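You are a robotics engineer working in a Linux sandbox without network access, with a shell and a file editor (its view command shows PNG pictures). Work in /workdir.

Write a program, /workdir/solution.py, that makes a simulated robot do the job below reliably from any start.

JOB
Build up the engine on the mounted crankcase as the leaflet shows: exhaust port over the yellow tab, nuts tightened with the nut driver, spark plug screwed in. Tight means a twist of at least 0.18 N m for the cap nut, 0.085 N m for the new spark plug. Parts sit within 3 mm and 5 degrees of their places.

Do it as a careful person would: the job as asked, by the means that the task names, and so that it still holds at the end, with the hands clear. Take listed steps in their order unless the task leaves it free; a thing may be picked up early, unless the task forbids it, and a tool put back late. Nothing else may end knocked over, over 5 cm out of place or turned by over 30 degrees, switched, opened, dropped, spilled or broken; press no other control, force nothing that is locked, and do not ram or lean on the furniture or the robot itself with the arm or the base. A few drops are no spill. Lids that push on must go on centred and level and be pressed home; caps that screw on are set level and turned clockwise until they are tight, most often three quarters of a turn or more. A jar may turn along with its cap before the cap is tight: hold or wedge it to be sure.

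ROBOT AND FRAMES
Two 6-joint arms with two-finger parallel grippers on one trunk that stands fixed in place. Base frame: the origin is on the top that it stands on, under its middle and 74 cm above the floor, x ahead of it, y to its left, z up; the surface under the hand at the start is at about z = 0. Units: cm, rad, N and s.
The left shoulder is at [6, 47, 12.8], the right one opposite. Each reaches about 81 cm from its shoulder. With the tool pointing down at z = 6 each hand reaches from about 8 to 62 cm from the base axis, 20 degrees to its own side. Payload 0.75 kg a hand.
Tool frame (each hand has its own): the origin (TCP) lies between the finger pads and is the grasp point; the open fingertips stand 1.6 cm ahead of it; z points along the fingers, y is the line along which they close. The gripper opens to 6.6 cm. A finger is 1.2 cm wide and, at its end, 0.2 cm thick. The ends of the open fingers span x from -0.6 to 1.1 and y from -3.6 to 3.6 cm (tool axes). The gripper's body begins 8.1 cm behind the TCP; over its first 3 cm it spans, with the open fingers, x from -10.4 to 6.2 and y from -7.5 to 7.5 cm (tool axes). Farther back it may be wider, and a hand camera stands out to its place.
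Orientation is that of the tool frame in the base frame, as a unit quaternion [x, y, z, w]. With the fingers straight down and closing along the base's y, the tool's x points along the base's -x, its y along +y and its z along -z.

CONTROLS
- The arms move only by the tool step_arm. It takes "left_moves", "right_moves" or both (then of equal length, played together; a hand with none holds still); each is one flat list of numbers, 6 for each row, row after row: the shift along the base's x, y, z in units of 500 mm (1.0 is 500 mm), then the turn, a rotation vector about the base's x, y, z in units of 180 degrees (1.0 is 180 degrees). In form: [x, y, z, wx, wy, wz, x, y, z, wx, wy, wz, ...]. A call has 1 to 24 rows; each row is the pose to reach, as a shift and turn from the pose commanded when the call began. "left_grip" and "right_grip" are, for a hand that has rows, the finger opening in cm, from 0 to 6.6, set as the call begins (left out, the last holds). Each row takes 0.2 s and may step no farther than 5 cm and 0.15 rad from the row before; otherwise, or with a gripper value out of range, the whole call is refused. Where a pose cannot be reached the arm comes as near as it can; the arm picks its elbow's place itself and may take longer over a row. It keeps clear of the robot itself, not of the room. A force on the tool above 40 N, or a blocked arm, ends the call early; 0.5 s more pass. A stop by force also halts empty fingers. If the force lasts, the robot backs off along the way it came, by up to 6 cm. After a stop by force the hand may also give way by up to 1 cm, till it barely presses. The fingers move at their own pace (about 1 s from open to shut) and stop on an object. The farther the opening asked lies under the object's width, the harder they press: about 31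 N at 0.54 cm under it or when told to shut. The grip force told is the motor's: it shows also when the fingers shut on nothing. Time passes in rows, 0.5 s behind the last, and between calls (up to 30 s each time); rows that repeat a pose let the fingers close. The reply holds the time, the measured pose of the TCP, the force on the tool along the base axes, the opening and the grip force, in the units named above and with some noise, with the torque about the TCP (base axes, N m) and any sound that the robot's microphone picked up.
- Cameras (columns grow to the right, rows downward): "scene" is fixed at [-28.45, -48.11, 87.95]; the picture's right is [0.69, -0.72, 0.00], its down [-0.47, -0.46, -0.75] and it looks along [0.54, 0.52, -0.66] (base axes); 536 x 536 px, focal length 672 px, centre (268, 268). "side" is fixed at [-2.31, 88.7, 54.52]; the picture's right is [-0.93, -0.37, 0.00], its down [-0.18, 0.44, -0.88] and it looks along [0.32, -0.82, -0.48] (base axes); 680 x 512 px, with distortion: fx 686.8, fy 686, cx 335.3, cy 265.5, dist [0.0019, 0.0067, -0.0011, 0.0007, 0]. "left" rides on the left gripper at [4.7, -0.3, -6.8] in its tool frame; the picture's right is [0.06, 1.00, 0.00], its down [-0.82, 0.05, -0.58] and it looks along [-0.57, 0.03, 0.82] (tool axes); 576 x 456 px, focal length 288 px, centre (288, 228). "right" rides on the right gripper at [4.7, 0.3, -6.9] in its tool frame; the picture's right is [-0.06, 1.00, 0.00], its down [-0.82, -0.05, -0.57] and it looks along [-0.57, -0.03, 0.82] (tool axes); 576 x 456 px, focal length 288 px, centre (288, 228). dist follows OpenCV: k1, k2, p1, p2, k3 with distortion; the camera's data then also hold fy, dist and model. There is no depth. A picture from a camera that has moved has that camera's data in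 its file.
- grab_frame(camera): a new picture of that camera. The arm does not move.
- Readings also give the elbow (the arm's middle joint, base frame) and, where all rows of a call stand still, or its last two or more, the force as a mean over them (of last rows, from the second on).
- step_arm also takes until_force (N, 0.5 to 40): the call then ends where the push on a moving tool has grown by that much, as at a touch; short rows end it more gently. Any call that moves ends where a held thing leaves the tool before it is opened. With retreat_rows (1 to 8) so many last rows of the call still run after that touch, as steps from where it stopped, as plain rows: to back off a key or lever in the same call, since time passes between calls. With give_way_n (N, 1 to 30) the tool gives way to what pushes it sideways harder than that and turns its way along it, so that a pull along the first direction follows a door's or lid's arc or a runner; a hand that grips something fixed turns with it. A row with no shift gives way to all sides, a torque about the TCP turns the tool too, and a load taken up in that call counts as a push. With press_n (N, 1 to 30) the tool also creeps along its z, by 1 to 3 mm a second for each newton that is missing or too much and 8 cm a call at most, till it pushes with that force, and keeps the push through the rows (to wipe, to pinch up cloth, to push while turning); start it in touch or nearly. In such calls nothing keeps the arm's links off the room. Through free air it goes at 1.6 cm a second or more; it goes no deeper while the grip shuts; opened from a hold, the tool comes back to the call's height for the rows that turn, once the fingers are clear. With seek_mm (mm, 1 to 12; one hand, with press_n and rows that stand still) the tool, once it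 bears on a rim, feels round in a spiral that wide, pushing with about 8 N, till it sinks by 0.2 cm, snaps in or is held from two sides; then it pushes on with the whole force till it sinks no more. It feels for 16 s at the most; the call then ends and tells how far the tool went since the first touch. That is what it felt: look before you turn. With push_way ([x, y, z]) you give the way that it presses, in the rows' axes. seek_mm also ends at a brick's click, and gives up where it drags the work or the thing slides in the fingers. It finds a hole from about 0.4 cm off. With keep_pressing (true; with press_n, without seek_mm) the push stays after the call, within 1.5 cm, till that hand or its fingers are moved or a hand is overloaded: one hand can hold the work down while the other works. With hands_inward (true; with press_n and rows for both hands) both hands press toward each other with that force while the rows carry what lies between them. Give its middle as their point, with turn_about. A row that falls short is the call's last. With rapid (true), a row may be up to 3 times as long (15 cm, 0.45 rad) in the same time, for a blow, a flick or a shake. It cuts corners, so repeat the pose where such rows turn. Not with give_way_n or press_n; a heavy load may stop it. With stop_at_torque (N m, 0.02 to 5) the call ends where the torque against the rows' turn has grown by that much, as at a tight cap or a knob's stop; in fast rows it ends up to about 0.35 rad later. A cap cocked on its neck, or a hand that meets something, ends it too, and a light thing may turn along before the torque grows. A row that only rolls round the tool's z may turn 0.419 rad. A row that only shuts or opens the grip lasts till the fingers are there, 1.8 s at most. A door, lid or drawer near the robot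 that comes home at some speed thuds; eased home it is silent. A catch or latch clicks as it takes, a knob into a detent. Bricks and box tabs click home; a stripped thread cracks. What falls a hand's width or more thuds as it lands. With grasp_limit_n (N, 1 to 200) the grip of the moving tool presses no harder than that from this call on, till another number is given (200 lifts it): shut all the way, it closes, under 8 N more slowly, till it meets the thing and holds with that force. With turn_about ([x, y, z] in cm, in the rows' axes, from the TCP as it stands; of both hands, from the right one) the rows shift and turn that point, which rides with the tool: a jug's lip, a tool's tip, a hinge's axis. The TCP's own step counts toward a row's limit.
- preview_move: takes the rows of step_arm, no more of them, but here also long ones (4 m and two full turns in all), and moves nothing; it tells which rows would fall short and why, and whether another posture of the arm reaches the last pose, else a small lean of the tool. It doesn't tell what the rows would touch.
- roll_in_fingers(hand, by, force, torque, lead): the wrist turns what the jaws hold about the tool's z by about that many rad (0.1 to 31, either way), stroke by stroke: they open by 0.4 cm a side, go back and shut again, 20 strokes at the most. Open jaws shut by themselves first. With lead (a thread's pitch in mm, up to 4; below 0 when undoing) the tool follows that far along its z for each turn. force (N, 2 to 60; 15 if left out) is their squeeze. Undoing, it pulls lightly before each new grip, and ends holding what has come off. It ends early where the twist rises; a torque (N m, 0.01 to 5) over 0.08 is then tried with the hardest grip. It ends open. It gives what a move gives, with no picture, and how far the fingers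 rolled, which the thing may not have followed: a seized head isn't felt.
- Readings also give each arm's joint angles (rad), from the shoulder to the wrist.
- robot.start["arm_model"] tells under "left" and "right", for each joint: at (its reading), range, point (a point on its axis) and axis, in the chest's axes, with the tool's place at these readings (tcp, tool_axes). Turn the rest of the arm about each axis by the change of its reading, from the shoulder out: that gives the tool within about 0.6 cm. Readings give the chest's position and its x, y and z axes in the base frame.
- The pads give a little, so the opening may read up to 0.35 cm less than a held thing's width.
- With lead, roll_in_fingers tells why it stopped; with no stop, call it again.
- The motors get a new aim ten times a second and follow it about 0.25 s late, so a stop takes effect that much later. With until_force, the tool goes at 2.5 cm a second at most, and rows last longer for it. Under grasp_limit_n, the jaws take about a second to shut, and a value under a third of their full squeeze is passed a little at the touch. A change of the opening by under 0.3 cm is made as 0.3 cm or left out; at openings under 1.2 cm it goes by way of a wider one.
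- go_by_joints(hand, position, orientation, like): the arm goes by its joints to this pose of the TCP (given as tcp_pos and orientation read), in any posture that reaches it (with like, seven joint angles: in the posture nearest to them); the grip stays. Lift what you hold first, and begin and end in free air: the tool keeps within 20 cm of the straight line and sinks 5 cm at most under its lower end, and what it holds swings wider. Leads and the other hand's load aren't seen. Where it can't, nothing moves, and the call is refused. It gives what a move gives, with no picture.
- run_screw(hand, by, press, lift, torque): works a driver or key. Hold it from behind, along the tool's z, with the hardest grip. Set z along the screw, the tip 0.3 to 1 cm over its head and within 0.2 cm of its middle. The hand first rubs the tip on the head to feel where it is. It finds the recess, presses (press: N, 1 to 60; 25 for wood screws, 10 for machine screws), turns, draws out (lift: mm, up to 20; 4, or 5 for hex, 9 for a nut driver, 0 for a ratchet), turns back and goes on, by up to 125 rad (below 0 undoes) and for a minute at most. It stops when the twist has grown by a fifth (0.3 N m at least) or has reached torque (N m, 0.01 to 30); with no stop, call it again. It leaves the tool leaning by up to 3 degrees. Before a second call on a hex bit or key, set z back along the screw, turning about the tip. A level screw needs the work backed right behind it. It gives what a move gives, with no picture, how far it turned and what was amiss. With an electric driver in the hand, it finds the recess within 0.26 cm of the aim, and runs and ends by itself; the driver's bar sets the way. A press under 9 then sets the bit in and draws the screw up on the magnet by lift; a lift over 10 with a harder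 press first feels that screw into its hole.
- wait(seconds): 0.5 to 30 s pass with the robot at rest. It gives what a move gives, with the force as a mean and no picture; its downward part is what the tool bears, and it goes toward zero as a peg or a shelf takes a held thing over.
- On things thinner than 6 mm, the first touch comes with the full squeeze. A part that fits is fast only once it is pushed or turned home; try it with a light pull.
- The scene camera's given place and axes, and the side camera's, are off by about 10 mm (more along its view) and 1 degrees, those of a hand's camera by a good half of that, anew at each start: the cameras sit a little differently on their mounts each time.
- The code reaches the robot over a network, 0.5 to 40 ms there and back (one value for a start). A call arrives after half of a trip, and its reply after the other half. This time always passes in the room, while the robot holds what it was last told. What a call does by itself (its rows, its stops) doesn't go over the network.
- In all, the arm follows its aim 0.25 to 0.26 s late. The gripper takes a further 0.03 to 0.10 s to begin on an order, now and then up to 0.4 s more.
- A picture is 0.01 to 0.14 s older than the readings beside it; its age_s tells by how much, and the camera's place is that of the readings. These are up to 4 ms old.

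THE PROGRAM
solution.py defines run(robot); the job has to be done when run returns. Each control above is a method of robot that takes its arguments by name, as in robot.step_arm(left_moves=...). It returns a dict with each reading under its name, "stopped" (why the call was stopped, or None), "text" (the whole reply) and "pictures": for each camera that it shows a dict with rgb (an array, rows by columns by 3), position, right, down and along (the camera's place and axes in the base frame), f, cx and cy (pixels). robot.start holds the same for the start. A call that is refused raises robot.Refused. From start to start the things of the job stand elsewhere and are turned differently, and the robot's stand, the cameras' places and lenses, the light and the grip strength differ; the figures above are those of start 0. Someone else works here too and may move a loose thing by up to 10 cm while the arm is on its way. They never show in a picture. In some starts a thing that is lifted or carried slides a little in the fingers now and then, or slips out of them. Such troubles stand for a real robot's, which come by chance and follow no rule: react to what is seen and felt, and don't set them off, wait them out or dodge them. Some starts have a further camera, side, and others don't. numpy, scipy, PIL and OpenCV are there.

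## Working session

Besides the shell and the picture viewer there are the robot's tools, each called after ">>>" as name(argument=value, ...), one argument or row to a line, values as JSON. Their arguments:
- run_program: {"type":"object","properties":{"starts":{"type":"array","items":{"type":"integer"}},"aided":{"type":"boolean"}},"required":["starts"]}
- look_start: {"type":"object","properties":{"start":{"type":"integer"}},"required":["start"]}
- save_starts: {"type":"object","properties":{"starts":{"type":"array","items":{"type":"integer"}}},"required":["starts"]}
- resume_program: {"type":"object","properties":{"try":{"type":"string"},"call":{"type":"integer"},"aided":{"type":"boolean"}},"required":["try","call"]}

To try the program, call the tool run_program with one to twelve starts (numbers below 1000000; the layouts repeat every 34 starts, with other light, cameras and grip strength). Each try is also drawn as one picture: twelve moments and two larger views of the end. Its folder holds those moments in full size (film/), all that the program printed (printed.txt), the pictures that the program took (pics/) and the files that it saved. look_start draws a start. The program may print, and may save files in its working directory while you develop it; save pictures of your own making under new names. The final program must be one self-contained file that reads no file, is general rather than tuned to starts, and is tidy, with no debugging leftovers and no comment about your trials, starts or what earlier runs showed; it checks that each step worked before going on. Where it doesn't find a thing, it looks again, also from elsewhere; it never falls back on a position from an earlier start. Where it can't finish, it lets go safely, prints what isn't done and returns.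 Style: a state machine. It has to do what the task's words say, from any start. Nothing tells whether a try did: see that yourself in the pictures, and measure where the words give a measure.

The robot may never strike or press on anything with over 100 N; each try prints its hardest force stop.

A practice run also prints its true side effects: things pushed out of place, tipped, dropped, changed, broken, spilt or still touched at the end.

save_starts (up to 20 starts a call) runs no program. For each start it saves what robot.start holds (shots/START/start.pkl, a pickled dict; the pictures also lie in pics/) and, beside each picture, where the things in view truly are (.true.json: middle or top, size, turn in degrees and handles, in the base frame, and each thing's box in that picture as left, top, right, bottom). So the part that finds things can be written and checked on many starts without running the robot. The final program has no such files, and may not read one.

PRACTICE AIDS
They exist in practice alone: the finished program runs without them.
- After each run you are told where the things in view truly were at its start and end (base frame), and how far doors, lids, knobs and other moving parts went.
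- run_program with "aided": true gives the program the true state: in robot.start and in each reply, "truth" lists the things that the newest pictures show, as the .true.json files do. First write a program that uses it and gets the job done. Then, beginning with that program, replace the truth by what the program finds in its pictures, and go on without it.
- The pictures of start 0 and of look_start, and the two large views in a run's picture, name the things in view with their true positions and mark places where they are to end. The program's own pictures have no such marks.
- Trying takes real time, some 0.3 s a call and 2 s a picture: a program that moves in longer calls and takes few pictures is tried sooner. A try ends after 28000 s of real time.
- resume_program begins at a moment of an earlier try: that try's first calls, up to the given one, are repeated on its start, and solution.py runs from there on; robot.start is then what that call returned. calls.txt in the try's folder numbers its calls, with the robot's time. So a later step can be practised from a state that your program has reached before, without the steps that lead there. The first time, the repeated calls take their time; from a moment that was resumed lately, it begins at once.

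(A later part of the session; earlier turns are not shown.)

```bash
cd /workdir; grep -v '   miss' runs/015*/log.txt | cut -c1-260
```

```text
[193 334s] in hand [-0.    0.02  0.  ] 0.743
[196 339s] in hand [-0.  0.  0.] 0.865
[202 344s] over [0.01 0.03 0.5 ] [ 0.16 -0.2   0.07] F [3.5 5.9 4.2] M [-0.23, 0.1, 0.01] w 1.23 33.1
[203 346s] down [ 0.06  0.03 -0.13] [ 0.22 -0.11 -0.17] F [ 4.3  5.3 17.7] M [-0.28, 0.21, -0.02] w 1.23 32.5
[204 346s] down truth [([29.9, -10.1, 18.2], -132.0, [17.4, 18.9])] []
[205 347s] twisted [ 0.06  0.01 -0.13] [  0.19  -0.22 -29.84] F [ -8.3 -11.9  -0.1] M [0.12, -0.13, 0.08] w 1.23 33.5
[206 347s] twisted truth [([29.9, -10.1, 18.2], -161.0, [17.4, 18.9])] []
[207 349s] twisted [ 0.    0.05 -0.14] [  0.49   0.14 -59.96] F [ 7.6 12.   8.4] M [-0.27, 0.17, 0.03] w 1.23 32.8
[208 350s] opened [ 0.04 -0.01 -0.22] [ 0.38 -0.05 -0.02] F [4.5 9.6 4.8] M [-0.2, 0.09, 0.07] w 2.43 0.1
[210 352s] left truth [([29.9, -10.1, 18.1], 139.0, [17.4, 18.9])] []
[222 370s] in hand [-0.07 -0.01 -0.  ] 0.745
[225 376s] in hand [ 0.01  0.   -0.  ] 0.902
[233 383s] over [ 0.01 -0.04  0.28] [-0.17 -0.23  0.01] F [7.5 9.9 0.3] M [0.12, -0.16, -0.04] w 1.23 32.3
[234 384s] down [ 0.03  0.01 -0.13] [ 0.29 -0.32 -0.04] F [ 8.9 12.4  6.8] M [-0.23, 0.11, -0.01] w 1.23 33.3
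[235 384s] down truth [([34.2, -5.8, 18.2], 105.0, [17.4, 18.9]), ([29.9, -10.1, 18.1], 139.0, [17.4, 18.9])] []
[236 386s] twisted [ 0.02  0.02 -0.15] [  0.47  -0.33 -29.88] F [7.4 9.8 4.5] M [-0.06, 0.25, 0.05] w 1.23 32.9
[237 386s] twisted truth [([34.2, -5.8, 18.2], 76.0, [17.4, 18.9]), ([29.9, -10.1, 18.1], 139.0, [17.4, 18.9])] []
[238 387s] opened [ 0.15 -0.05 -0.15] [ 0.16 -0.59 -0.1 ] F [7.4 7.7 2.7] M [-0.07, 0.14, 0.01] w 2.41 0.1
[240 388s] left truth [([34.2, -5.8, 18.2], 76.0, [17.4, 18.9]), ([29.9, -10.1, 18.1], 139.0, [17.4, 18.9])] []
[240 388s] SNAP nuts call 240 real 187
[243 393s] driver [-0.06 -0.02 -0.03 -0.   -0.01  0.  ] 0.765
[247 399s] w 2.53
[249 401s] in hand [ 0.01  0.01 -0.06] [ 0.06  0.15 -0.07] 0.745 2.53 0
[253 411s] in hand [-0.    0.   -0.01] [ 0.06 -0.11  0.16] 0.536 2.53 -40
[261 418s] over [0.12 0.04 1.66] [-0.03 -0.42 -0.2 ] F [7.  9.4 2.6] M [0.2, -0.06, 0.03] w 2.53 32.9
[262 420s] down [0.01 0.02 0.14] [-0.3   0.01 -0.25] F [ 8.  13.8  6.4] M [-0.19, 0.01, -0.02] w 2.53 32.6
[263 420s] down truth [([34.2, -5.8, 18.2], 76.0, [17.4, 18.9]), ([29.9, -10.1, 18.1], 139.0, [17.4, 18.9])] [([29.8, -10.1, 24.5], 138.0, [17.6, 31.4])]
[264 422s] twisted [ 0.04  0.03 -0.11] [  0.41  -0.23 -59.52] F [-2.2 -4.3  2.1] M [-0.14, 0.07, 0.05] w 2.53 32.8
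[265 422s] twisted truth [([34.2, -5.8, 18.2], 76.0, [17.4, 18.9]), ([29.9, -10.1, 18.1], 82.0, [17.4, 18.8])] [([29.8, -10.2, 24.2], 78.0, [17.3, 31.1])]
[265 422s] SNAP on1 call 265 real 269
[266 424s] stroke 0 240 [ 0.05  0.08 -0.05] [  0.21   0.02 120.68] F [ 8.5 13.2  6.1] M [-0.17, -0.02, 0.01] w 2.56 14.5
[267 428s] back [-0.05  0.1  -0.02] [ 0.04 -0.   -0.5 ] F [ 7.6 12.2  6.2] M [-0.06, -0.02, -0.03] w 4.56 0.0
[268 428s] back truth [([34.2, -5.8, 18.2], 76.0, [17.4, 18.9]), ([29.9, -10.1, 18.0], -98.0, [17.3, 18.8])] [([29.9, -10.1, 24.1], -102.0, [17.2, 31.0])]
[269 432s] stroke 1 480 [ 0.09  0.06 -0.05] [  0.2   -0.26 120.45] F [ 9.  13.6  7.1] M [-0.14, 0.01, 0.01] w 2.56 9.8
[270 436s] back [-0.03  0.09 -0.04] [-0.04 -0.02 -0.34] F [ 7.6 13.4  6.7] M [-0.18, 0.12, 0.02] w 4.58 0.0
[271 441s] stroke 2 720 [ 0.03  0.03 -0.16] [  0.23   0.3  120.56] F [ 9.5 15.6  5.8] M [-0.16, -0.05, -0.01] w 2.56 9.6
[272 444s] back [-0.01  0.05 -0.09] [ 0.18 -0.09 -0.5 ] F [ 7.2 14.   6.7] M [-0.11, -0.01, 0.01] w 4.58 0.1
[273 444s] back truth [([34.2, -5.8, 18.2], 76.0, [17.4, 18.9]), ([29.9, -10.1, 17.9], 143.0, [17.2, 18.6])] [([29.9, -10.1, 24.0], 139.0, [17.1, 30.9])]
[274 449s] stroke 3 960 [ 0.05  0.11 -0.09] [  0.2   -0.25 120.39] F [ 8.  13.5  7.2] M [-0.11, 0.08, 0.01] w 2.56 10.0
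[275 453s] back [ 0.02 -0.03 -0.06] [ 0.08 -0.03 -0.45] F [ 7.5 13.3  7.3] M [-0.16, 0.16, 0.0] w 4.58 0.0
[276 458s] stroke 4 1200 [ 0.04  0.1  -0.13] [  0.09   0.24 120.48] F [ 9.2 14.1  5.6] M [-0.13, 0.04, 0.02] w 2.56 9.7
[277 461s] back [-0.03 -0.   -0.07] [ 0.19  0.03 -0.42] F [ 7.1 12.   6. ] M [-0.19, 0.07, 0.0] w 4.58 0.1
[278 461s] back truth [([34.2, -5.8, 18.2], 76.0, [17.4, 18.9]), ([29.9, -10.1, 17.7], 22.0, [17.0, 18.4])] [([29.9, -10.1, 23.8], 19.0, [16.9, 30.7])]
[279 466s] stroke 5 1440 [ 0.04  0.1  -0.11] [  0.08   0.1  120.2 ] F [ 6.5 10.9  2.4] M [-0.01, 0.03, 0.01] w 2.56 10.0
[280 470s] back [-0.02  0.03 -0.05] [ 0.08 -0.03 -0.33] F [ 6.7 13.   6.5] M [-0.13, 0.04, 0.03] w 4.58 0.1
[281 475s] stroke 6 1680 [ 0.02  0.04 -0.08] [  0.36   0.22 120.3 ] F [ 8.8 15.2  5.5] M [-0.19, -0.03, 0.02] w 2.56 9.3
[282 478s] back [-0.03  0.01 -0.04] [ 0.08 -0.03 -0.5 ] F [ 8.3 12.9  7.2] M [-0.2, 0.1, 0.03] w 4.58 0.0
[283 478s] back truth [([34.2, -5.8, 18.2], 76.0, [17.4, 18.9]), ([29.9, -10.1, 17.6], -98.0, [16.8, 18.3])] [([29.8, -10.1, 23.6], -101.0, [16.7, 30.5])]
[284 483s] stroke 7 1920 [ 0.02  0.11 -0.  ] [  0.34  -0.13 120.7 ] F [ 8.2 12.5  6.7] M [-0.14, 0.04, -0.01] w 2.56 9.6
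[285 486s] back [-0.04  0.07 -0.08] [ 0.08 -0.03 -0.5 ] F [ 8.8 13.3  7.2] M [-0.12, 0.18, 0.02] w 4.58 0.1
[286 491s]   > step_arm {'grasp_limit_n': 12, 'stop_at_torque': 0.12, 'rapid': True, 'right_grip': 0.0} | stopped in row 13 (right hand): the torque grew by the amount asked; the commanded pose is now the measured one | stopped in row 13 (right hand): the torq
[286 491s] stroke 8 2160 [ 0.13  0.09 -0.01] [   0.18    0.34 -159.15] F [0.9 0.1 0.5] M [0.07, 0.0, -0.01] w 2.58 10.3
[287 491s] snug truth [([34.2, -5.8, 18.2], 76.0, [17.4, 18.9]), ([29.9, -10.1, 17.4], -141.0, [16.7, 18.1])] [([29.7, -10.3, 23.7], -139.0, [16.7, 30.6])]
[287 491s] SNAP snug1 call 287 real 474
[288 492s] hard [0.12 0.08 0.  ] [ 0.22 -0.05  0.46] F [-2.  -4.4 -0.1] M [0.13, -0.2, -0.02] w 2.53 31.3
[290 497s] regripped [-0.37 -0.03  0.78] [0.11 0.95 0.91] F [4.  5.7 0. ] M [0.1, -0.05, 0.04] w 2.53 32.7
[291 498s] tighten 3 [-0.37 -0.02  0.79] [ 0.04  0.85 -2.21] F [ 7.5 11.   4. ] M [-0.08, 0.1, 0.1] w 2.53 33.1
[292 498s] tighten 6 [-0.39  0.05  0.79] [ 0.28  0.71 -4.39] F [ 8.  10.9  3.1] M [-0.1, 0.22, 0.25] w 2.53 33.3
[293 499s] tighten 9 [-0.42  0.08  0.79] [ 0.33  0.81 -5.97] F [ 5.3  7.1 -0.4] M [-0.1, 0.03, 0.42] w 2.53 33.1
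[294 499s] tight truth [([34.2, -5.8, 18.2], 76.0, [17.4, 18.9]), ([29.9, -10.1, 17.4], -142.0, [16.7, 18.1])] [([29.8, -10.2, 23.6], -146.0, [16.7, 30.6])]
[296 502s]   > step_arm {} | stopped in row 5 (right hand): the held thing left the tool; the commanded pose is now the measured one | heard: thud, thud, thud stopped in row 5 (right hand): the held thing left the tool; the commanded pose is now the measured o
[296 502s] off [-0.87  0.05  4.8 ] [0.44 1.7  3.6 ] F [-0.5 -2.  -2.4] M [0.14, -0.16, -0.03] w 0.0 25.8
[297 502s] off truth [([34.2, -5.8, 18.2], 76.0, [17.4, 18.9]), ([29.9, -10.1, 17.4], -142.0, [16.7, 18.1])] []
[301 507s] in hand [1.05 0.44 0.07] [ 3.02 -9.59  0.39] 0.486 0.0 -40
[307 513s] over [0.   0.05 0.65] [ 3.57 -2.43  0.24] F [-2.7 -2.3 -1.3] M [0.2, -0.07, -0.03] w 0.0 25.8
[308 514s] down [-0.52 -0.56 -0.57] [ 1.01 -0.56 -0.31] F [-6.8 -9.  -7.8] M [1.24, -0.86, -0.19] w 0.0 25.4
[309 514s] down truth [([34.2, -5.8, 18.2], 76.0, [17.4, 18.9]), ([29.9, -10.1, 17.4], -142.0, [16.7, 18.1])] []
[310 516s] twisted [ 0.07  0.03 -0.28] [  0.08   0.   -59.81] F [12.9 17.1  9.6] M [-0.09, 0.17, 0.02] w 0.0 25.5
[311 516s] twisted truth [([34.2, -5.8, 18.2], 76.0, [17.4, 18.9]), ([29.9, -10.1, 17.4], -142.0, [16.7, 18.1])] []
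[311 516s] SNAP on0 call 311 real 561
[312 518s] stroke 0 240 [ 0.07 -0.05  0.12] [  0.11  -0.03 119.86] F [ -8.9 -13.4  -7.9] M [0.08, 0.02, 0.04] w 0.0 26.2
[313 522s] back [-0.47 -0.58 -0.87] [ 0.31 -0.24 -0.45] F [2.6 2.7 0.9] M [0.23, -0.08, 0.03] w 4.64 0.1
[314 522s] back truth [([34.2, -5.8, 18.2], 76.0, [17.4, 18.9]), ([29.9, -10.1, 17.4], -142.0, [16.7, 18.1])] []
[315 528s] stroke 1 480 [-0.02 -0.05  0.02] [  0.09   0.08 120.28] F [-5.5 -7.9 -3.8] M [0.09, 0.0, 0.01] w 0.0 13.5
[316 532s] back [-0.53 -0.75 -1.52] [-0.6   0.36  0.03] F [5.2 5.2 2.8] M [-0.02, 0.08, 0.07] w 4.54 0.0
[317 538s] stroke 2 720 [-0.07  0.06  0.  ] [  0.07   0.09 120.06] F [0.9 0.9 1. ] M [-0.05, 0.15, 0.02] w 0.0 26.0
[318 542s] back [-0.36 -0.61 -0.56] [ 0.72 -0.47 -0.59] F [-7.3 -9.1 -6.5] M [1.12, -0.61, -0.1] w 4.62 0.1
[319 542s] back truth [([34.2, -5.8, 18.2], 76.0, [17.4, 18.9]), ([29.9, -10.1, 17.4], -142.0, [16.7, 18.1])] []
[320 548s] stroke 3 960 [ 0.08 -0.06  0.06] [  0.04  -0.19 120.55] F [ -9.7 -15.1  -9.9] M [0.13, 0.01, 0.04] w 0.0 17.4
[321 552s] back [-0.57 -0.85 -1.52] [-0.66  0.66 -0.12] F [-4.4 -5.6 -4.7] M [0.17, -0.08, 0.0] w 4.65 0.1
[322 558s] stroke 4 1200 [ 0.   -0.01 -0.01] [  0.16  -0.15 120.49] F [ -9.3 -14.8  -9. ] M [0.08, 0.01, 0.04] w 0.0 12.8
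[323 561s] back [-0.42 -0.44 -0.57] [ 0.83 -0.58 -0.53] F [-0.5 -0.8  0. ] M [0.62, -0.36, -0.05] w 4.64 0.0
[324 561s] back truth [([34.2, -5.8, 18.2], 76.0, [17.4, 18.9]), ([29.9, -10.1, 17.4], -142.0, [16.7, 18.1])] []
[325 568s] stroke 5 1440 [-0.08  0.03  0.03] [  0.15  -0.17 120.49] F [ -8.7 -14.8 -10. ] M [0.11, -0.01, 0.03] w 0.0 14.0
[326 572s] back [-0.43 -0.61 -0.62] [ 0.49 -0.38 -0.56] F [-4.9 -8.2 -4.9] M [0.72, -0.41, -0.04] w 4.56 0.0
[327 578s] stroke 6 1680 [ 0.1  -0.08 -0.01] [ -0.04  -0.17 120.31] F [ -9.1 -14.8 -10.5] M [0.11, 0.02, 0.03] w 0.0 5.5
[328 582s] back [-0.38 -0.52 -0.56] [ 0.63 -0.7  -0.39] F [-6.  -7.8 -7.1] M [1.08, -0.64, -0.11] w 4.56 0.0
[329 582s] back truth [([34.2, -5.8, 18.2], 76.0, [17.4, 18.9]), ([29.9, -10.1, 17.4], -142.0, [16.7, 18.1])] []
[330 588s] stroke 7 1920 [-0.03 -0.09  0.12] [  0.07   0.06 120.19] F [ -9.  -16.9  -9.5] M [0.18, -0.04, 0.05] w 0.0 25.8
[331 592s] back [-0.46 -0.54 -0.51] [ 0.72 -0.55 -0.45] F [-2.3 -3.3 -1.7] M [0.73, -0.44, -0.02] w 4.6 0.0
[332 598s] stroke 8 2160 [ 0.05 -0.03  0.04] [  0.04  -0.29 120.53] F [ -9.9 -15.2 -10. ] M [0.11, -0.02, 0.07] w 0.0 18.9
[333 602s] back [-0.25 -0.45 -0.69] [ 0.7  -0.73 -0.27] F [-4.8 -7.9 -6. ] M [1.15, -0.79, -0.21] w 4.58 0.0
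[334 602s] back truth [([34.2, -5.8, 18.2], 76.0, [17.4, 18.9]), ([29.9, -10.1, 17.4], -142.0, [16.7, 18.1])] []
[335 608s] stroke 9 2400 [ 0.1  -0.13  0.02] [ -0.03  -0.17 120.3 ] F [ -8.4 -15.   -9.5] M [0.09, 0.01, 0.04] w 0.0 24.7
[336 611s] back [-0.43 -0.5  -0.55] [ 0.81 -0.43 -0.48] F [1. 1. 1.] M [0.44, -0.2, 0.01] w 4.62 0.0
[337 617s] stroke 10 2640 [-0.04 -0.04  0.05] [  0.08  -0.13 119.92] F [-3.8 -7.8 -3. ] M [-0.05, 0.1, 0.02] w 0.0 9.6
[338 621s] back [-0.47 -0.57 -1.23] [-0.13  0.15 -0.05] F [4.2 4.1 1.4] M [0.03, 0.09, 0.04] w 4.62 0.0
[339 621s] back truth [([34.2, -5.8, 18.2], 76.0, [17.4, 18.9]), ([29.9, -10.1, 17.4], -142.0, [16.7, 18.1])] []
[340 627s] stroke 11 2880 [-0.08 -0.    0.14] [  0.32  -0.2  120.04] F [-10.  -16.4  -9.4] M [0.2, -0.05, 0.08] w 0.0 0.0
[341 631s] back [-0.54 -0.63 -1.04] [ 0.03  0.15 -0.48] F [5.  4.2 3. ] M [-0.05, 0.14, 0.04] w 4.62 0.1
[342 637s] stroke 12 3120 [-0.01 -0.07  0.05] [  0.03   0.03 120.  ] F [ -8.8 -14.9  -9.8] M [0.15, -0.05, 0.06] w 0.0 18.7
[343 641s] back [-0.51 -0.66 -1.05] [ 0.02  0.2  -0.32] F [3.3 3.9 2.7] M [-0.02, 0.09, 0.06] w 4.64 0.0
[344 641s] back truth [([34.2, -5.8, 18.2], 76.0, [17.4, 18.9]), ([29.9, -10.1, 17.4], -142.0, [16.7, 18.1])] []
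[345 647s] stroke 13 3360 [-0.05  0.    0.05] [  0.18  -0.12 120.38] F [ -8.9 -16.8  -9.8] M [0.18, -0.08, 0.05] w 0.0 13.1
[346 651s] back [-0.54 -0.65 -0.61] [ 0.34 -0.39 -0.45] F [-6.8 -9.3 -5.4] M [0.75, -0.39, -0.05] w 4.54 0.0
[347 657s] stroke 14 3600 [-0.06  0.07  0.06] [  0.2    0.28 120.64] F [ -8.3 -14.3  -7.7] M [0.12, -0.01, 0.04] w 0.0 26.3
[348 660s] back [-0.44 -0.69 -0.55] [ 0.49 -0.47 -0.54] F [-3.5 -5.7 -1.7] M [0.24, -0.04, 0.04] w 4.64 0.0
[349 660s] back truth [([34.2, -5.8, 18.2], 76.0, [17.4, 18.9]), ([29.9, -10.1, 17.4], -142.0, [16.7, 18.1])] []
[350 666s] stroke 15 3840 [-0.07 -0.03  0.  ] [  0.2    0.07 120.66] F [ -8.8 -14.4  -9.7] M [0.09, -0.02, 0.03] w 0.0 15.4
[351 671s] back [-0.41 -0.69 -1.64] [-0.64  0.21 -0.09] F [5.6 7.2 1.6] M [-0.1, 0.13, -0.01] w 4.62 0.0
[352 671s] snug truth [([34.2, -5.8, 18.2], 76.0, [17.4, 18.9]), ([29.9, -10.1, 17.4], -142.0, [16.7, 18.1])] []
[352 671s] SNAP snug0 call 352 real 817
[353 673s] hard [-0.5  -0.78 -2.  ] [-1.2   0.6   0.11] F [ 0.6  0.9 -1.4] M [-0.01, -0.08, -0.02] w 0.0 25.6
[354 674s] tighten 3 [-0.36 -0.38 -0.55] [ 0.9  -0.27 -3.08] F [-6.1 -7.6 -6.3] M [1.07, -0.76, -0.19] w 0.0 25.1
[355 675s] tighten 6 [-0.35 -0.42 -0.67] [ 0.53 -0.25 -5.83] F [0.9 2.3 0.1] M [0.38, -0.29, -0.01] w 0.0 25.4
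[356 676s] tighten 9 [-0.47 -0.55 -1.64] [-0.98  0.79 -8.8 ] F [2.2 3.2 0.2] M [-0.09, -0.07, 0.0] w 0.0 25.9
[357 676s] tighten 12 [-0.34 -0.42 -1.12] [ -0.61   0.14 -12.22] F [4.5 5.4 1.7] M [-0.21, 0.05, -0.01] w 0.0 25.6
[358 677s] tighten 15 [-0.38 -0.37 -0.75] [ -0.22   0.08 -14.97] F [-3.8 -6.5 -4. ] M [0.16, -0.15, -0.04] w 0.0 26.1
[359 678s] tighten 18 [-0.38 -0.4  -0.19] [ -0.05   0.08 -17.86] F [-3.2 -4.3 -0.9] M [0.02, -0.09, -0.06] w 0.0 25.7
[360 679s] tighten 21 [-0.29 -0.28 -0.25] [ -0.04   0.13 -20.87] F [-0.2  0.9  1.5] M [-0.24, 0.08, 0.0] w 0.0 25.8
[361 680s] tighten 24 [-0.21 -0.19 -0.25] [ -0.18   0.19 -23.87] F [-2.5 -1.7  0. ] M [-0.26, 0.05, 0.01] w 0.0 25.8
[362 681s] tighten 27 [-0.11 -0.12 -0.12] [ -0.14   0.16 -26.81] F [-0.2 -0.7  0.1] M [-0.15, 0.17, 0.1] w 0.0 26.2
[363 682s] tighten 30 [-0.1  -0.11 -0.11] [ -0.41   0.1  -30.12] F [ 1.9  3.3 -1.1] M [-0.17, 0.04, -0.01] w 0.0 25.8
[364 683s] tighten 33 [-0.05  0.06  0.01] [  0.14   0.1  -33.07] F [6.3 7.8 1.8] M [0.01, -0.03, 0.03] w 0.0 25.3
[365 684s] tighten 36 [ 0.02 -0.09 -0.07] [ -0.08   0.06 -35.99] F [10.2 12.5  6.6] M [-0.07, 0.09, 0.1] w 0.0 25.6
[366 685s] tighten 39 [-0.09  0.04 -0.04] [  0.15   0.23 -38.81] F [12.8 16.2  8.1] M [-0.2, 0.03, 0.03] w 0.0 26.0
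[367 686s] tighten 42 [-0.01  0.03 -0.04] [  0.16  -0.07 -41.81] F [13.4 17.7  8.9] M [-0.1, 0.23, 0.09] w 0.0 25.6
[368 686s] tighten 45 [-0.03 -0.01 -0.08] [ -0.16  -0.02 -44.77] F [13.7 17.7  9.6] M [-0.2, 0.05, 0.03] w 0.0 25.4
[369 687s] tighten 48 [ 0.01 -0.02  0.04] [  0.1    0.23 -47.91] F [13.7 19.1 10.4] M [-0.17, 0.11, 0.03] w 0.0 26.3
[370 688s] tighten 51 [ 0.09 -0.09 -0.04] [  0.04  -0.18 -51.  ] F [11.7 14.7  7. ] M [-0.1, 0.16, 0.07] w 0.0 26.6
[371 689s] tighten 54 [ 0.01  0.08 -0.01] [  0.04   0.13 -53.86] F [15.3 18.1 10.3] M [-0.18, 0.06, 0.0] w 0.0 25.8
[372 690s] tighten 57 [0.04 0.06 0.  ] [ -0.01  -0.11 -56.96] F [13.7 16.8 10.4] M [-0.14, 0.14, 0.06] w 0.0 26.4
[373 691s] tighten 60 [-0.    0.01 -0.05] [ -0.13  -0.02 -59.86] F [13.2 17.5  9.5] M [-0.17, 0.1, 0.04] w 0.0 25.9
[374 692s] tighten 63 [ 0.17  0.01 -0.03] [ -0.06  -0.26 -63.17] F [14.6 16.5  9.3] M [-0.14, 0.16, 0.09] w 0.0 26.3
[375 693s] tighten 66 [-0.01 -0.06  0.01] [  0.03   0.02 -65.94] F [13.3 15.5  9. ] M [-0.21, 0.06, 0.04] w 0.0 25.7
[376 694s] tighten 69 [ 0.07 -0.05 -0.07] [  0.01  -0.09 -69.09] F [14.2 16.8  9.8] M [-0.15, 0.18, 0.11] w 0.0 25.3
[377 695s] tighten 72 [ 0.04 -0.07 -0.06] [  0.    -0.15 -71.93] F [13.4 16.8  9.2] M [-0.12, 0.16, 0.06] w 0.0 26.4
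[378 696s] tighten 75 [ 0.01 -0.04 -0.11] [ -0.3   -0.   -75.09] F [13.4 16.3  9.6] M [-0.17, 0.17, 0.11] w 0.0 26.2
[379 696s] tighten 78 [ 0.08 -0.06 -0.05] [ -0.1   -0.41 -77.93] F [13.1 15.2  9.2] M [-0.18, 0.16, 0.07] w 0.0 25.6
[380 697s] tighten 81 [ 0.04  0.06 -0.03] [  0.2   -0.01 -80.88] F [12.8 16.7  9.7] M [-0.18, 0.09, 0.01] w 0.0 25.9
[381 698s] tighten 84 [-0.04  0.01  0.01] [  0.04  -0.12 -83.99] F [12.8 16.1  8.6] M [-0.11, 0.15, 0.09] w 0.0 25.7
[382 699s] tighten 87 [-0.01  0.02 -0.02] [ -0.06  -0.08 -87.  ] F [13.2 15.4  8.3] M [-0.12, 0.16, 0.08] w 0.0 25.7
[383 700s] tighten 90 [-0.05 -0.01 -0.05] [ -0.11  -0.35 -89.84] F [12.1 15.3  8.1] M [-0.15, 0.19, 0.07] w 0.0 26.0
[384 700s] tight truth [([34.2, -5.8, 18.2], 76.0, [17.4, 18.9]), ([29.9, -10.1, 17.4], -142.0, [16.7, 18.1])] []
[386 702s] off [-0.14 -0.11  3.08] [ 0.12 -0.26  2.22] F [-11.9 -14.6 -11.2] M [0.11, -0.18, -0.06] w 0.0 25.7
[387 702s] off truth [([34.2, -5.8, 18.2], 76.0, [17.4, 18.9]), ([29.9, -10.1, 17.4], -142.0, [16.7, 18.1])] []
[388 703s] SNAP tight call 388 real 881
```

```bash
cd /workdir; ls; ls src dev runs; wc -l src/*.py dev/*.py; cat src/a_geometry.py src/b_arm.py
```

```text
__pycache__
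build.py
dev
mont.py
pics
runs
shots
solution.py
src
start0
view
dev:
__pycache__
ba.py
ba2.py
crank.pkl
eng.py
f_things_old.txt
fitarm.py
fr2.py
fr3.py
harness.py
kin.py
off.py
pba.py
rect.py
sf.py
t1.py
t10.py
t11.py
t12.py
t13.py
t14.py
t15.py
t16.py
t17.py
t18.py
t19.py
t2.py
t20.py
t21.py
t22.py
t23.py
t24.py
t25.py
t26.py
t27.py
t28.py
t29.py
t3.py
t30.py
t31.py
t32.py
t33.py
t34.py
t35.py
t4.py
t5.py
t6.py
t7.py
t8.py
t9.py
x1.py
x2.py
x3.py

runs:
003_start3
004_start0
005_start0
005_start12
005_start3
005_start7
006_start0
007_start0
008_start0
009_start0
009_start5
010_start0
010_start1
010_start22
011_start1
011_start10
011_start13
011_start22
012_start10
013_start10
014_start10
015_start10

src:
a_geometry.py
b_arm.py
c_view.py
d_calibrate.py
e_outline.py
f_things.py
h_plan.py
k_job.py
   106 src/a_geometry.py
   220 src/b_arm.py
   100 src/c_view.py
   148 src/d_calibrate.py
   114 src/e_outline.py
    75 src/f_things.py
   115 src/h_plan.py
   180 src/k_job.py
    53 dev/ba.py
    45 dev/ba2.py
  1058 dev/eng.py
    57 dev/fitarm.py
    25 dev/fr2.py
    23 dev/fr3.py
    50 dev/harness.py
    60 dev/kin.py
    44 dev/off.py
    94 dev/pba.py
    19 dev/rect.py
    48 dev/sf.py
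    13 dev/t1.py
    11 dev/t10.py
    31 dev/t11.py
    18 dev/t12.py
     6 dev/t13.py
    12 dev/t14.py
    18 dev/t15.py
    13 dev/t16.py
    16 dev/t17.py
    25 dev/t18.py
    10 dev/t19.py
    16 dev/t2.py
    13 dev/t20.py
    17 dev/t21.py
    28 dev/t22.py
    27 dev/t23.py
    19 dev/t24.py
    14 dev/t25.py
    15 dev/t26.py
    17 dev/t27.py
     8 dev/t28.py
    14 dev/t29.py
     8 dev/t3.py
    11 dev/t30.py
    14 dev/t31.py
    19 dev/t32.py
    29 dev/t33.py
     9 dev/t34.py
    10 dev/t35.py
    17 dev/t4.py
    10 dev/t5.py
    48 dev/t6.py
     7 dev/t7.py
    12 dev/t8.py
     5 dev/t9.py
    43 dev/x1.py
    70 dev/x2.py
    74 dev/x3.py
  3381 total
"""Builds up the blower engine: gaskets, barrel, head, cap nuts and spark plug.

Lengths are in cm and angles in rad. The arms' readings are off by some degrees, so the program first
calibrates both arms from hand-camera pictures; all planning is then done in that calibrated frame.
"""
import collections
import itertools

import cv2
import numpy as np
from scipy import ndimage
from scipy.sparse import csgraph
from scipy.spatial.transform import Rotation

# ----------------------------------------------------------------------------- geometry

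X, Y, Z = np.eye(3)
DEG = np.pi / 180


def vec(*values):
    return np.array(values, float)


def norm(v):
    return np.linalg.norm(v, axis=-1)


def unit(v):
    return v / (norm(v)[..., None] + 1e-12)


def turn(w):
    """Rotation matrix of a rotation vector."""
    return cv2.Rodrigues(np.array(w, float))[0]


def turn_of(R):
    """Rotation vector of a rotation matrix."""
    return Rotation.from_matrix(R).as_rotvec()


def wrap(angle, period=2 * np.pi):
    return (angle + period / 2) % period - period / 2


def skew(v):
    return np.cross(np.eye(3), v[..., None, :])


class Pose:
    """A rigid transform: position p and axes R (as columns)."""

    def __init__(self, p=(0, 0, 0), R=np.eye(3)):
        self.p, self.R = np.array(p, float), np.array(R, float)

    def __matmul__(self, other):
        return Pose(self(other.p), self.R @ other.R)

    def __call__(self, points):
        return np.asarray(points, float) @ self.R.T + self.p

    def local(self, points):
        return (np.asarray(points, float) - self.p) @ self.R

    def inv(self):
        return Pose(-self.p @ self.R, self.R.T)

    def moved(self, shift, rotation=(0, 0, 0)):
        """Shifted and turned about its own origin, along the parent's axes."""
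        return Pose(self.p + shift, turn(rotation) @ self.R)

    def raised(self, height):
        return self.moved(height * Z)

    def to(self, other):
        """The shift and turn that lead to the other pose."""
        return np.r_[other.p - self.p, turn_of(other.R @ self.R.T)]

    @property
    def yaw(self):
        return np.arctan2(self.R[1, 0], self.R[0, 0])

    @property
    def tilt(self):
        return np.arccos(np.clip(self.R[2, 2], -1, 1))


def upright(p, yaw=0.0):
    return Pose(p, turn(yaw * Z))


def axes_along(direction):
    """Axes whose z lies along a direction and whose y is level."""
    return turn(np.arctan2(direction[1], direction[0]) * Z) @ turn(np.arctan2(norm(direction[:2]), direction[2]) * Y)


def pointing_down(yaw, pitch=0.0, lean=0.0):
    """Tool axes with the fingers down; the camera is on the side opposite to yaw."""
    return turn(yaw * Z) @ turn(pitch * Y) @ turn(lean * X) @ np.diag([-1.0, 1.0, -1.0])


def jacobian(function, x, step=1e-3):
    """How the pose function(x) shifts and turns with each element of x."""
    here = function(x)
    return np.array([here.to(function(x + step * e)) for e in np.eye(len(x))]).T / step


# ----------------------------------------------------------------------------- arms

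UPPER_ARM, ELBOW_BEND, FOREARM, HAND = np.hypot(30, 6), np.arctan2(6, 30), 30.0, 19.97
JOINT_LOW = vec(-2.95, -1.75, 0.42, -2.95, 0.25, -2.92)
JOINT_HIGH = vec(2.95, 1.17, 3.0, 2.95, 2.13, 2.92)
# How far each joint trails its aim as it turns down or up: a constant, and a part for each link that gravity pulls on.
FRICTION_LAG = DEG * np.array([
    [(-0.2, 0, 0, 0), (-0.85, -1.6, -0.75, -0.35), (0.3, 0, -1.25, -0.34), (-0.15, 0, 0, 0), (-0.15, 0, 0, -0.13), (-0.17, 0, 0, 0)],
    [(0.14, 0, 0, 0), (0.35, -0.64, -0.2, -0.05), (0.45, 0, -0.45, -0.11), (0.2, 0, 0, 0), (0.19, 0, 0, -0.24), (0.2, 0, 0, 0)]])
OPEN = 6.6


class Trouble(Exception):
    """A step did not work out."""


class Arm:
    """One arm: its calibrated kinematics and its moves.

    q are joint angles as they are read. The calibration holds the joints' offsets (0:6), the shift and turn of
    the hand camera on its mount (6:12), and the shift and tilt of the arm's base (12:17).
    """

    def __init__(self, robot, side):
        self.robot, self.side = robot, side
        self.sign = -1 if side == "left" else 1
        self.shoulder = vec(6, -47 * self.sign, 12.8)
        self.calibration = np.zeros(17)
        self.bias = np.zeros(3)
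        self.friction = FRICTION_LAG.copy()
        self.take_readings(robot.start)
        self.aim = self.read
        self.mount = self.read.inv() @ camera_pose(robot.start["pictures"][side])

    # kinematics

    def links(self, q):
        """Elbow, wrist and tool pose of the ideal arm."""
        waist, slope = turn(self.sign * q[0] * Z), q[1] + q[2]
        elbow = self.shoulder + UPPER_ARM * waist @ vec(np.sin(q[1] + ELBOW_BEND), 0, np.cos(q[1] + ELBOW_BEND))
        fore = waist @ turn(slope * Y)
        wrist = elbow + FOREARM * fore[:, 2]
        R = fore @ turn(self.sign * q[3] * Z) @ turn(q[4] * Y) @ turn(self.sign * q[5] * Z)
        return elbow, wrist, Pose(wrist + HAND * R[:, 2], R)

    def ideal_pose(self, q):
        return self.links(q)[2]

    def ideal_joints(self, pose):
        wrist = pose.p - HAND * pose.R[:, 2] - self.shoulder
        waist = np.arctan2(wrist[1], wrist[0])
        cosine = np.clip((wrist @ wrist - UPPER_ARM ** 2 - FOREARM ** 2) / (2 * UPPER_ARM * FOREARM), -1, 1)
        bend = np.arccos(cosine)
        slope = np.arctan2(norm(wrist[:2]), wrist[2]) - np.arctan2(FOREARM * np.sin(bend), UPPER_ARM + FOREARM * cosine)
        M = (turn(waist * Z) @ turn((slope + bend) * Y)).T @ pose.R
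        return vec(self.sign * waist, slope - ELBOW_BEND, bend + ELBOW_BEND, self.sign * np.arctan2(M[1, 2], M[0, 2]),
                   np.arccos(np.clip(M[2, 2], -1, 1)), self.sign * np.arctan2(M[2, 1], -M[2, 0]))

    def base_error(self, calibration):
        R = turn(np.r_[calibration[15:17], 0])
        return Pose(self.shoulder + calibration[12:15] - R @ self.shoulder, R)

    def tool_at(self, q, calibration=None):
        c = self.calibration if calibration is None else calibration
        return self.base_error(c) @ self.ideal_pose(q + c[:6])

    def camera_on_tool(self, calibration=None):
        c = self.calibration if calibration is None else calibration
        return self.mount.moved(c[6:9], c[9:12])

    def camera_at(self, q, calibration=None):
        return self.tool_at(q, calibration) @ self.camera_on_tool(calibration)

    def joints_for(self, tool):
        return self.ideal_joints(self.base_error(self.calibration).inv() @ tool) - self.calibration[:6]

    def reaches(self, tool, margin=0.0):
        q = self.joints_for(tool)
        return bool(np.all(q > JOINT_LOW + margin) and np.all(q < JOINT_HIGH - margin))

    def lag_band(self, q):
        """The lags between which friction holds each joint still."""
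        hand = turn((q[1] + q[2]) * Y) @ turn(q[3] * Z) @ turn(q[4] * Y)
        return self.friction @ vec(1, np.sin(q[1] + ELBOW_BEND), np.sin(q[1] + q[2]), hand[0, 2])

    @property
    def tool(self):
        return self.tool_at(self.q)

    # readings

    def take_readings(self, reply):
        """The joint readings give the better orientation, the pose reading the better position."""
        angles = np.array(reply[self.side + "_joint angles"], float)[[0, 1, 3, 4, 5, 6]]
        self.read = Pose(reply[self.side + "_tcp_pos"] + self.bias, self.ideal_pose(angles).R)
        self.q = self.ideal_joints(self.read)
        self.width = reply[self.side + "_width"]
        self.torque = reply[self.side + "_moment"][2]
        self.force = np.array(reply[self.side + "_wrist_force"], float)
        self.reply = reply

    def learn_bias(self, views):
        """Parts the camera's given place on the tool from a constant offset in the pose readings."""
        rates = np.concatenate([np.c_[view.read.R, np.eye(3)] for view in views])
        found = np.linalg.lstsq(rates, np.concatenate([view.given.p - view.read.p for view in views]), rcond=None)[0]
        self.mount = Pose(found[:3], Rotation.from_matrix([view.read.R.T @ view.given.R for view in views]).mean().as_matrix())
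        self.aim, self.bias = self.aim.moved(found[3:] - self.bias), found[3:]
        self.take_readings(self.reply)

    def call(self, control, **arguments):
        """Calls a control that leaves the arm's aim where the arm ends."""
        self.take_readings(getattr(self.robot, control)(**arguments))
        return self.reply

    def look(self):
        return View(self, self.robot.grab_frame(camera=self.side)["pictures"][self.side])

    # moves

    def play(self, aims, grip=None, **options):
        """Plays ideal tool poses as rows. Returns why the arm was stopped, or None."""
        for first in range(0, len(aims), 20):
            chunk = aims[first:first + 20]
            rows = np.array([self.aim.to(aim) for aim in chunk]) / vec(50, 50, 50, np.pi, np.pi, np.pi)
            arguments = {self.side + "_moves": rows.ravel().tolist(), **options}
            if grip is not None and first == 0:
                arguments[self.side + "_grip"] = float(np.clip(grip, 0, OPEN))
            stopped = self.call("step_arm", **arguments)["stopped"]
            self.aim = self.read if stopped else chunk[-1]
            if stopped:
                return stopped
        return None

    def follow(self, path, grip=None, insist=False, wait=0, rest=0, **options):
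        """Runs through joint angles, each joint aimed ahead by the lag that its friction causes."""
        lag = self.ideal_joints(self.aim) - self.q
        beyond = (lag - np.clip(lag, *self.lag_band(self.q))) * insist
        aims, last = [self.aim], self.q
        for q in path:
            low, high = self.lag_band(q) + (np.minimum(beyond, 0), np.maximum(beyond, 0))
            lag, last = np.clip(lag + 10 * (q - last), low, high), q
            aims += steps_between(aims[-1], self.ideal_pose(q + lag), 4.9, 0.44 if options.get("rapid") else 0.147)
        return self.play(aims[:1] * wait + aims[1:] + aims[-1:] * rest, grip, **options)

    def swing(self, tool, grip=None, pace=1.0):
        """Goes to a pose by the joints, through free air."""
        start, goal = self.q, self.joints_for(tool)
        fine = np.linspace(start, goal, 61)
        poses = [self.ideal_pose(q) for q in fine]
        effort = np.r_[0, np.cumsum([max(norm(d[:3]) / 4.2, norm(d[3:]) / 0.135) + 1e-6
                                     for d in (a.to(b) for a, b in zip(poses, poses[1:]))])] / pace
        count = int(np.ceil(effort[-1]))
        marks = np.r_[np.linspace(0, 1, count + 1)[1:-1], 1 - 0.35 / count, 1] * effort[-1]
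        path = [start + (goal - start) * s for s in np.interp(marks, effort, np.linspace(0, 1, 61))]
        if self.follow(path, grip, rest=1):
            raise Trouble("the %s arm was stopped on its way" % self.side)
        lag = self.ideal_joints(self.aim) - self.q
        for j in np.flatnonzero(abs(goal - start) > 3 * DEG):
            way = int(goal[j] > start[j])
            self.friction[way, j, 0] += 0.12 * np.clip(lag[j] - self.lag_band(self.q)[way, j], -0.6 * DEG, 0.6 * DEG)

    def glide(self, tool, step=1.5, grip=None, **options):
        """Goes to a pose in a straight line. Returns why the arm was stopped, or None."""
        path = [self.joints_for(pose) for pose in steps_between(self.tool, tool, step, 0.12)]
        return self.follow(path, grip, **options)

    def settle(self, tool, point, within=0.1, tries=4):
        """Nudges the waist and the wrist till a point of the tool is over its place. Returns the miss sideways."""
        tip, free = Pose(point), [0, 3, 4, 5]
        scale = vec(within, within, np.inf, 1.2 * DEG, 1.2 * DEG, 0.6 * DEG)
        for attempt in range(tries + 1):
            miss = (self.tool @ tip).to(tool @ tip)
            trace("   miss", miss[:3], miss[3:] / DEG)
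            if (norm(miss[:2]) < within * (1 + 0.15 * attempt) and abs(miss[5]) < 1.0 * DEG) or attempt == tries:
                return norm(miss[:2])
            J = jacobian(lambda q: self.tool_at(q) @ tip, self.q) / scale[:, None]
            change = np.zeros(6)
            change[free] = np.linalg.lstsq(J[:, free], miss / scale, rcond=None)[0]
            self.follow([self.q + np.where(abs(change) > 0.04 * DEG, change, 0)], insist=True, rest=1)

    def descend(self, tool, point, heights, within=0.12):
        """Comes down to a pose by way of some heights over it, and centres a point of the tool at each."""
        for height in heights:
            for insist in (False, True, True):
                if self.tool(point)[2] - tool(point)[2] > height + 0.2:
                    if self.glide(tool.raised(height), 0.5, insist=insist):
                        raise Trouble("the %s hand met something on its way down" % self.side)
            self.settle(tool.raised(height), point, within)

    def twist(self, thing, grasp, angle, step=0.14, sink=0.0, **options):
        """Turns a held thing clockwise about the upright through its origin, from the pose given."""
        shares = np.linspace(0, 1, int(np.ceil(abs(angle) / step)) + 1)[1:]
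        path = [self.joints_for(thing.moved(-share * sink * Z, -share * angle * Z) @ grasp.inv()) for share in shares]
        return self.follow(path, **options, **({"rapid": True} if step > 0.147 else {}))

    def press(self, way, force, rows=2, **options):
        """Creeps along a direction till it pushes with the force."""
        stopped = self.play([self.aim] * rows, press_n=force, push_way=way.tolist(), **options)
        self.aim = self.ideal_pose(self.q + self.lag_band(self.q).mean(0))
        return stopped

    def anchor(self):
        """Makes the arm's aim known again after a control that moved it by itself. Only in free air."""
        quaternion = Rotation.from_matrix(self.read.R).as_quat()
        aim = self.read
        self.call("go_by_joints", hand=self.side, position=(aim.p - self.bias).tolist(), orientation=quaternion.tolist())
        self.aim = aim

    def set_grip(self, width, force=None):
        options = {} if force is None else {"grasp_limit_n": force}
        self.play([self.aim] * (1 if force is None else 5), width, **options)


def steps_between(start, goal, shift, angle):
    """Poses on the straight way to the goal, no farther apart than given."""
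    way = start.to(goal)
    count = max(1, int(np.ceil(max(norm(way[:3]) / shift, norm(way[3:]) / angle))))
    return [start.moved(way[:3] * k / count, way[3:] * k / count) for k in range(1, count + 1)]
```

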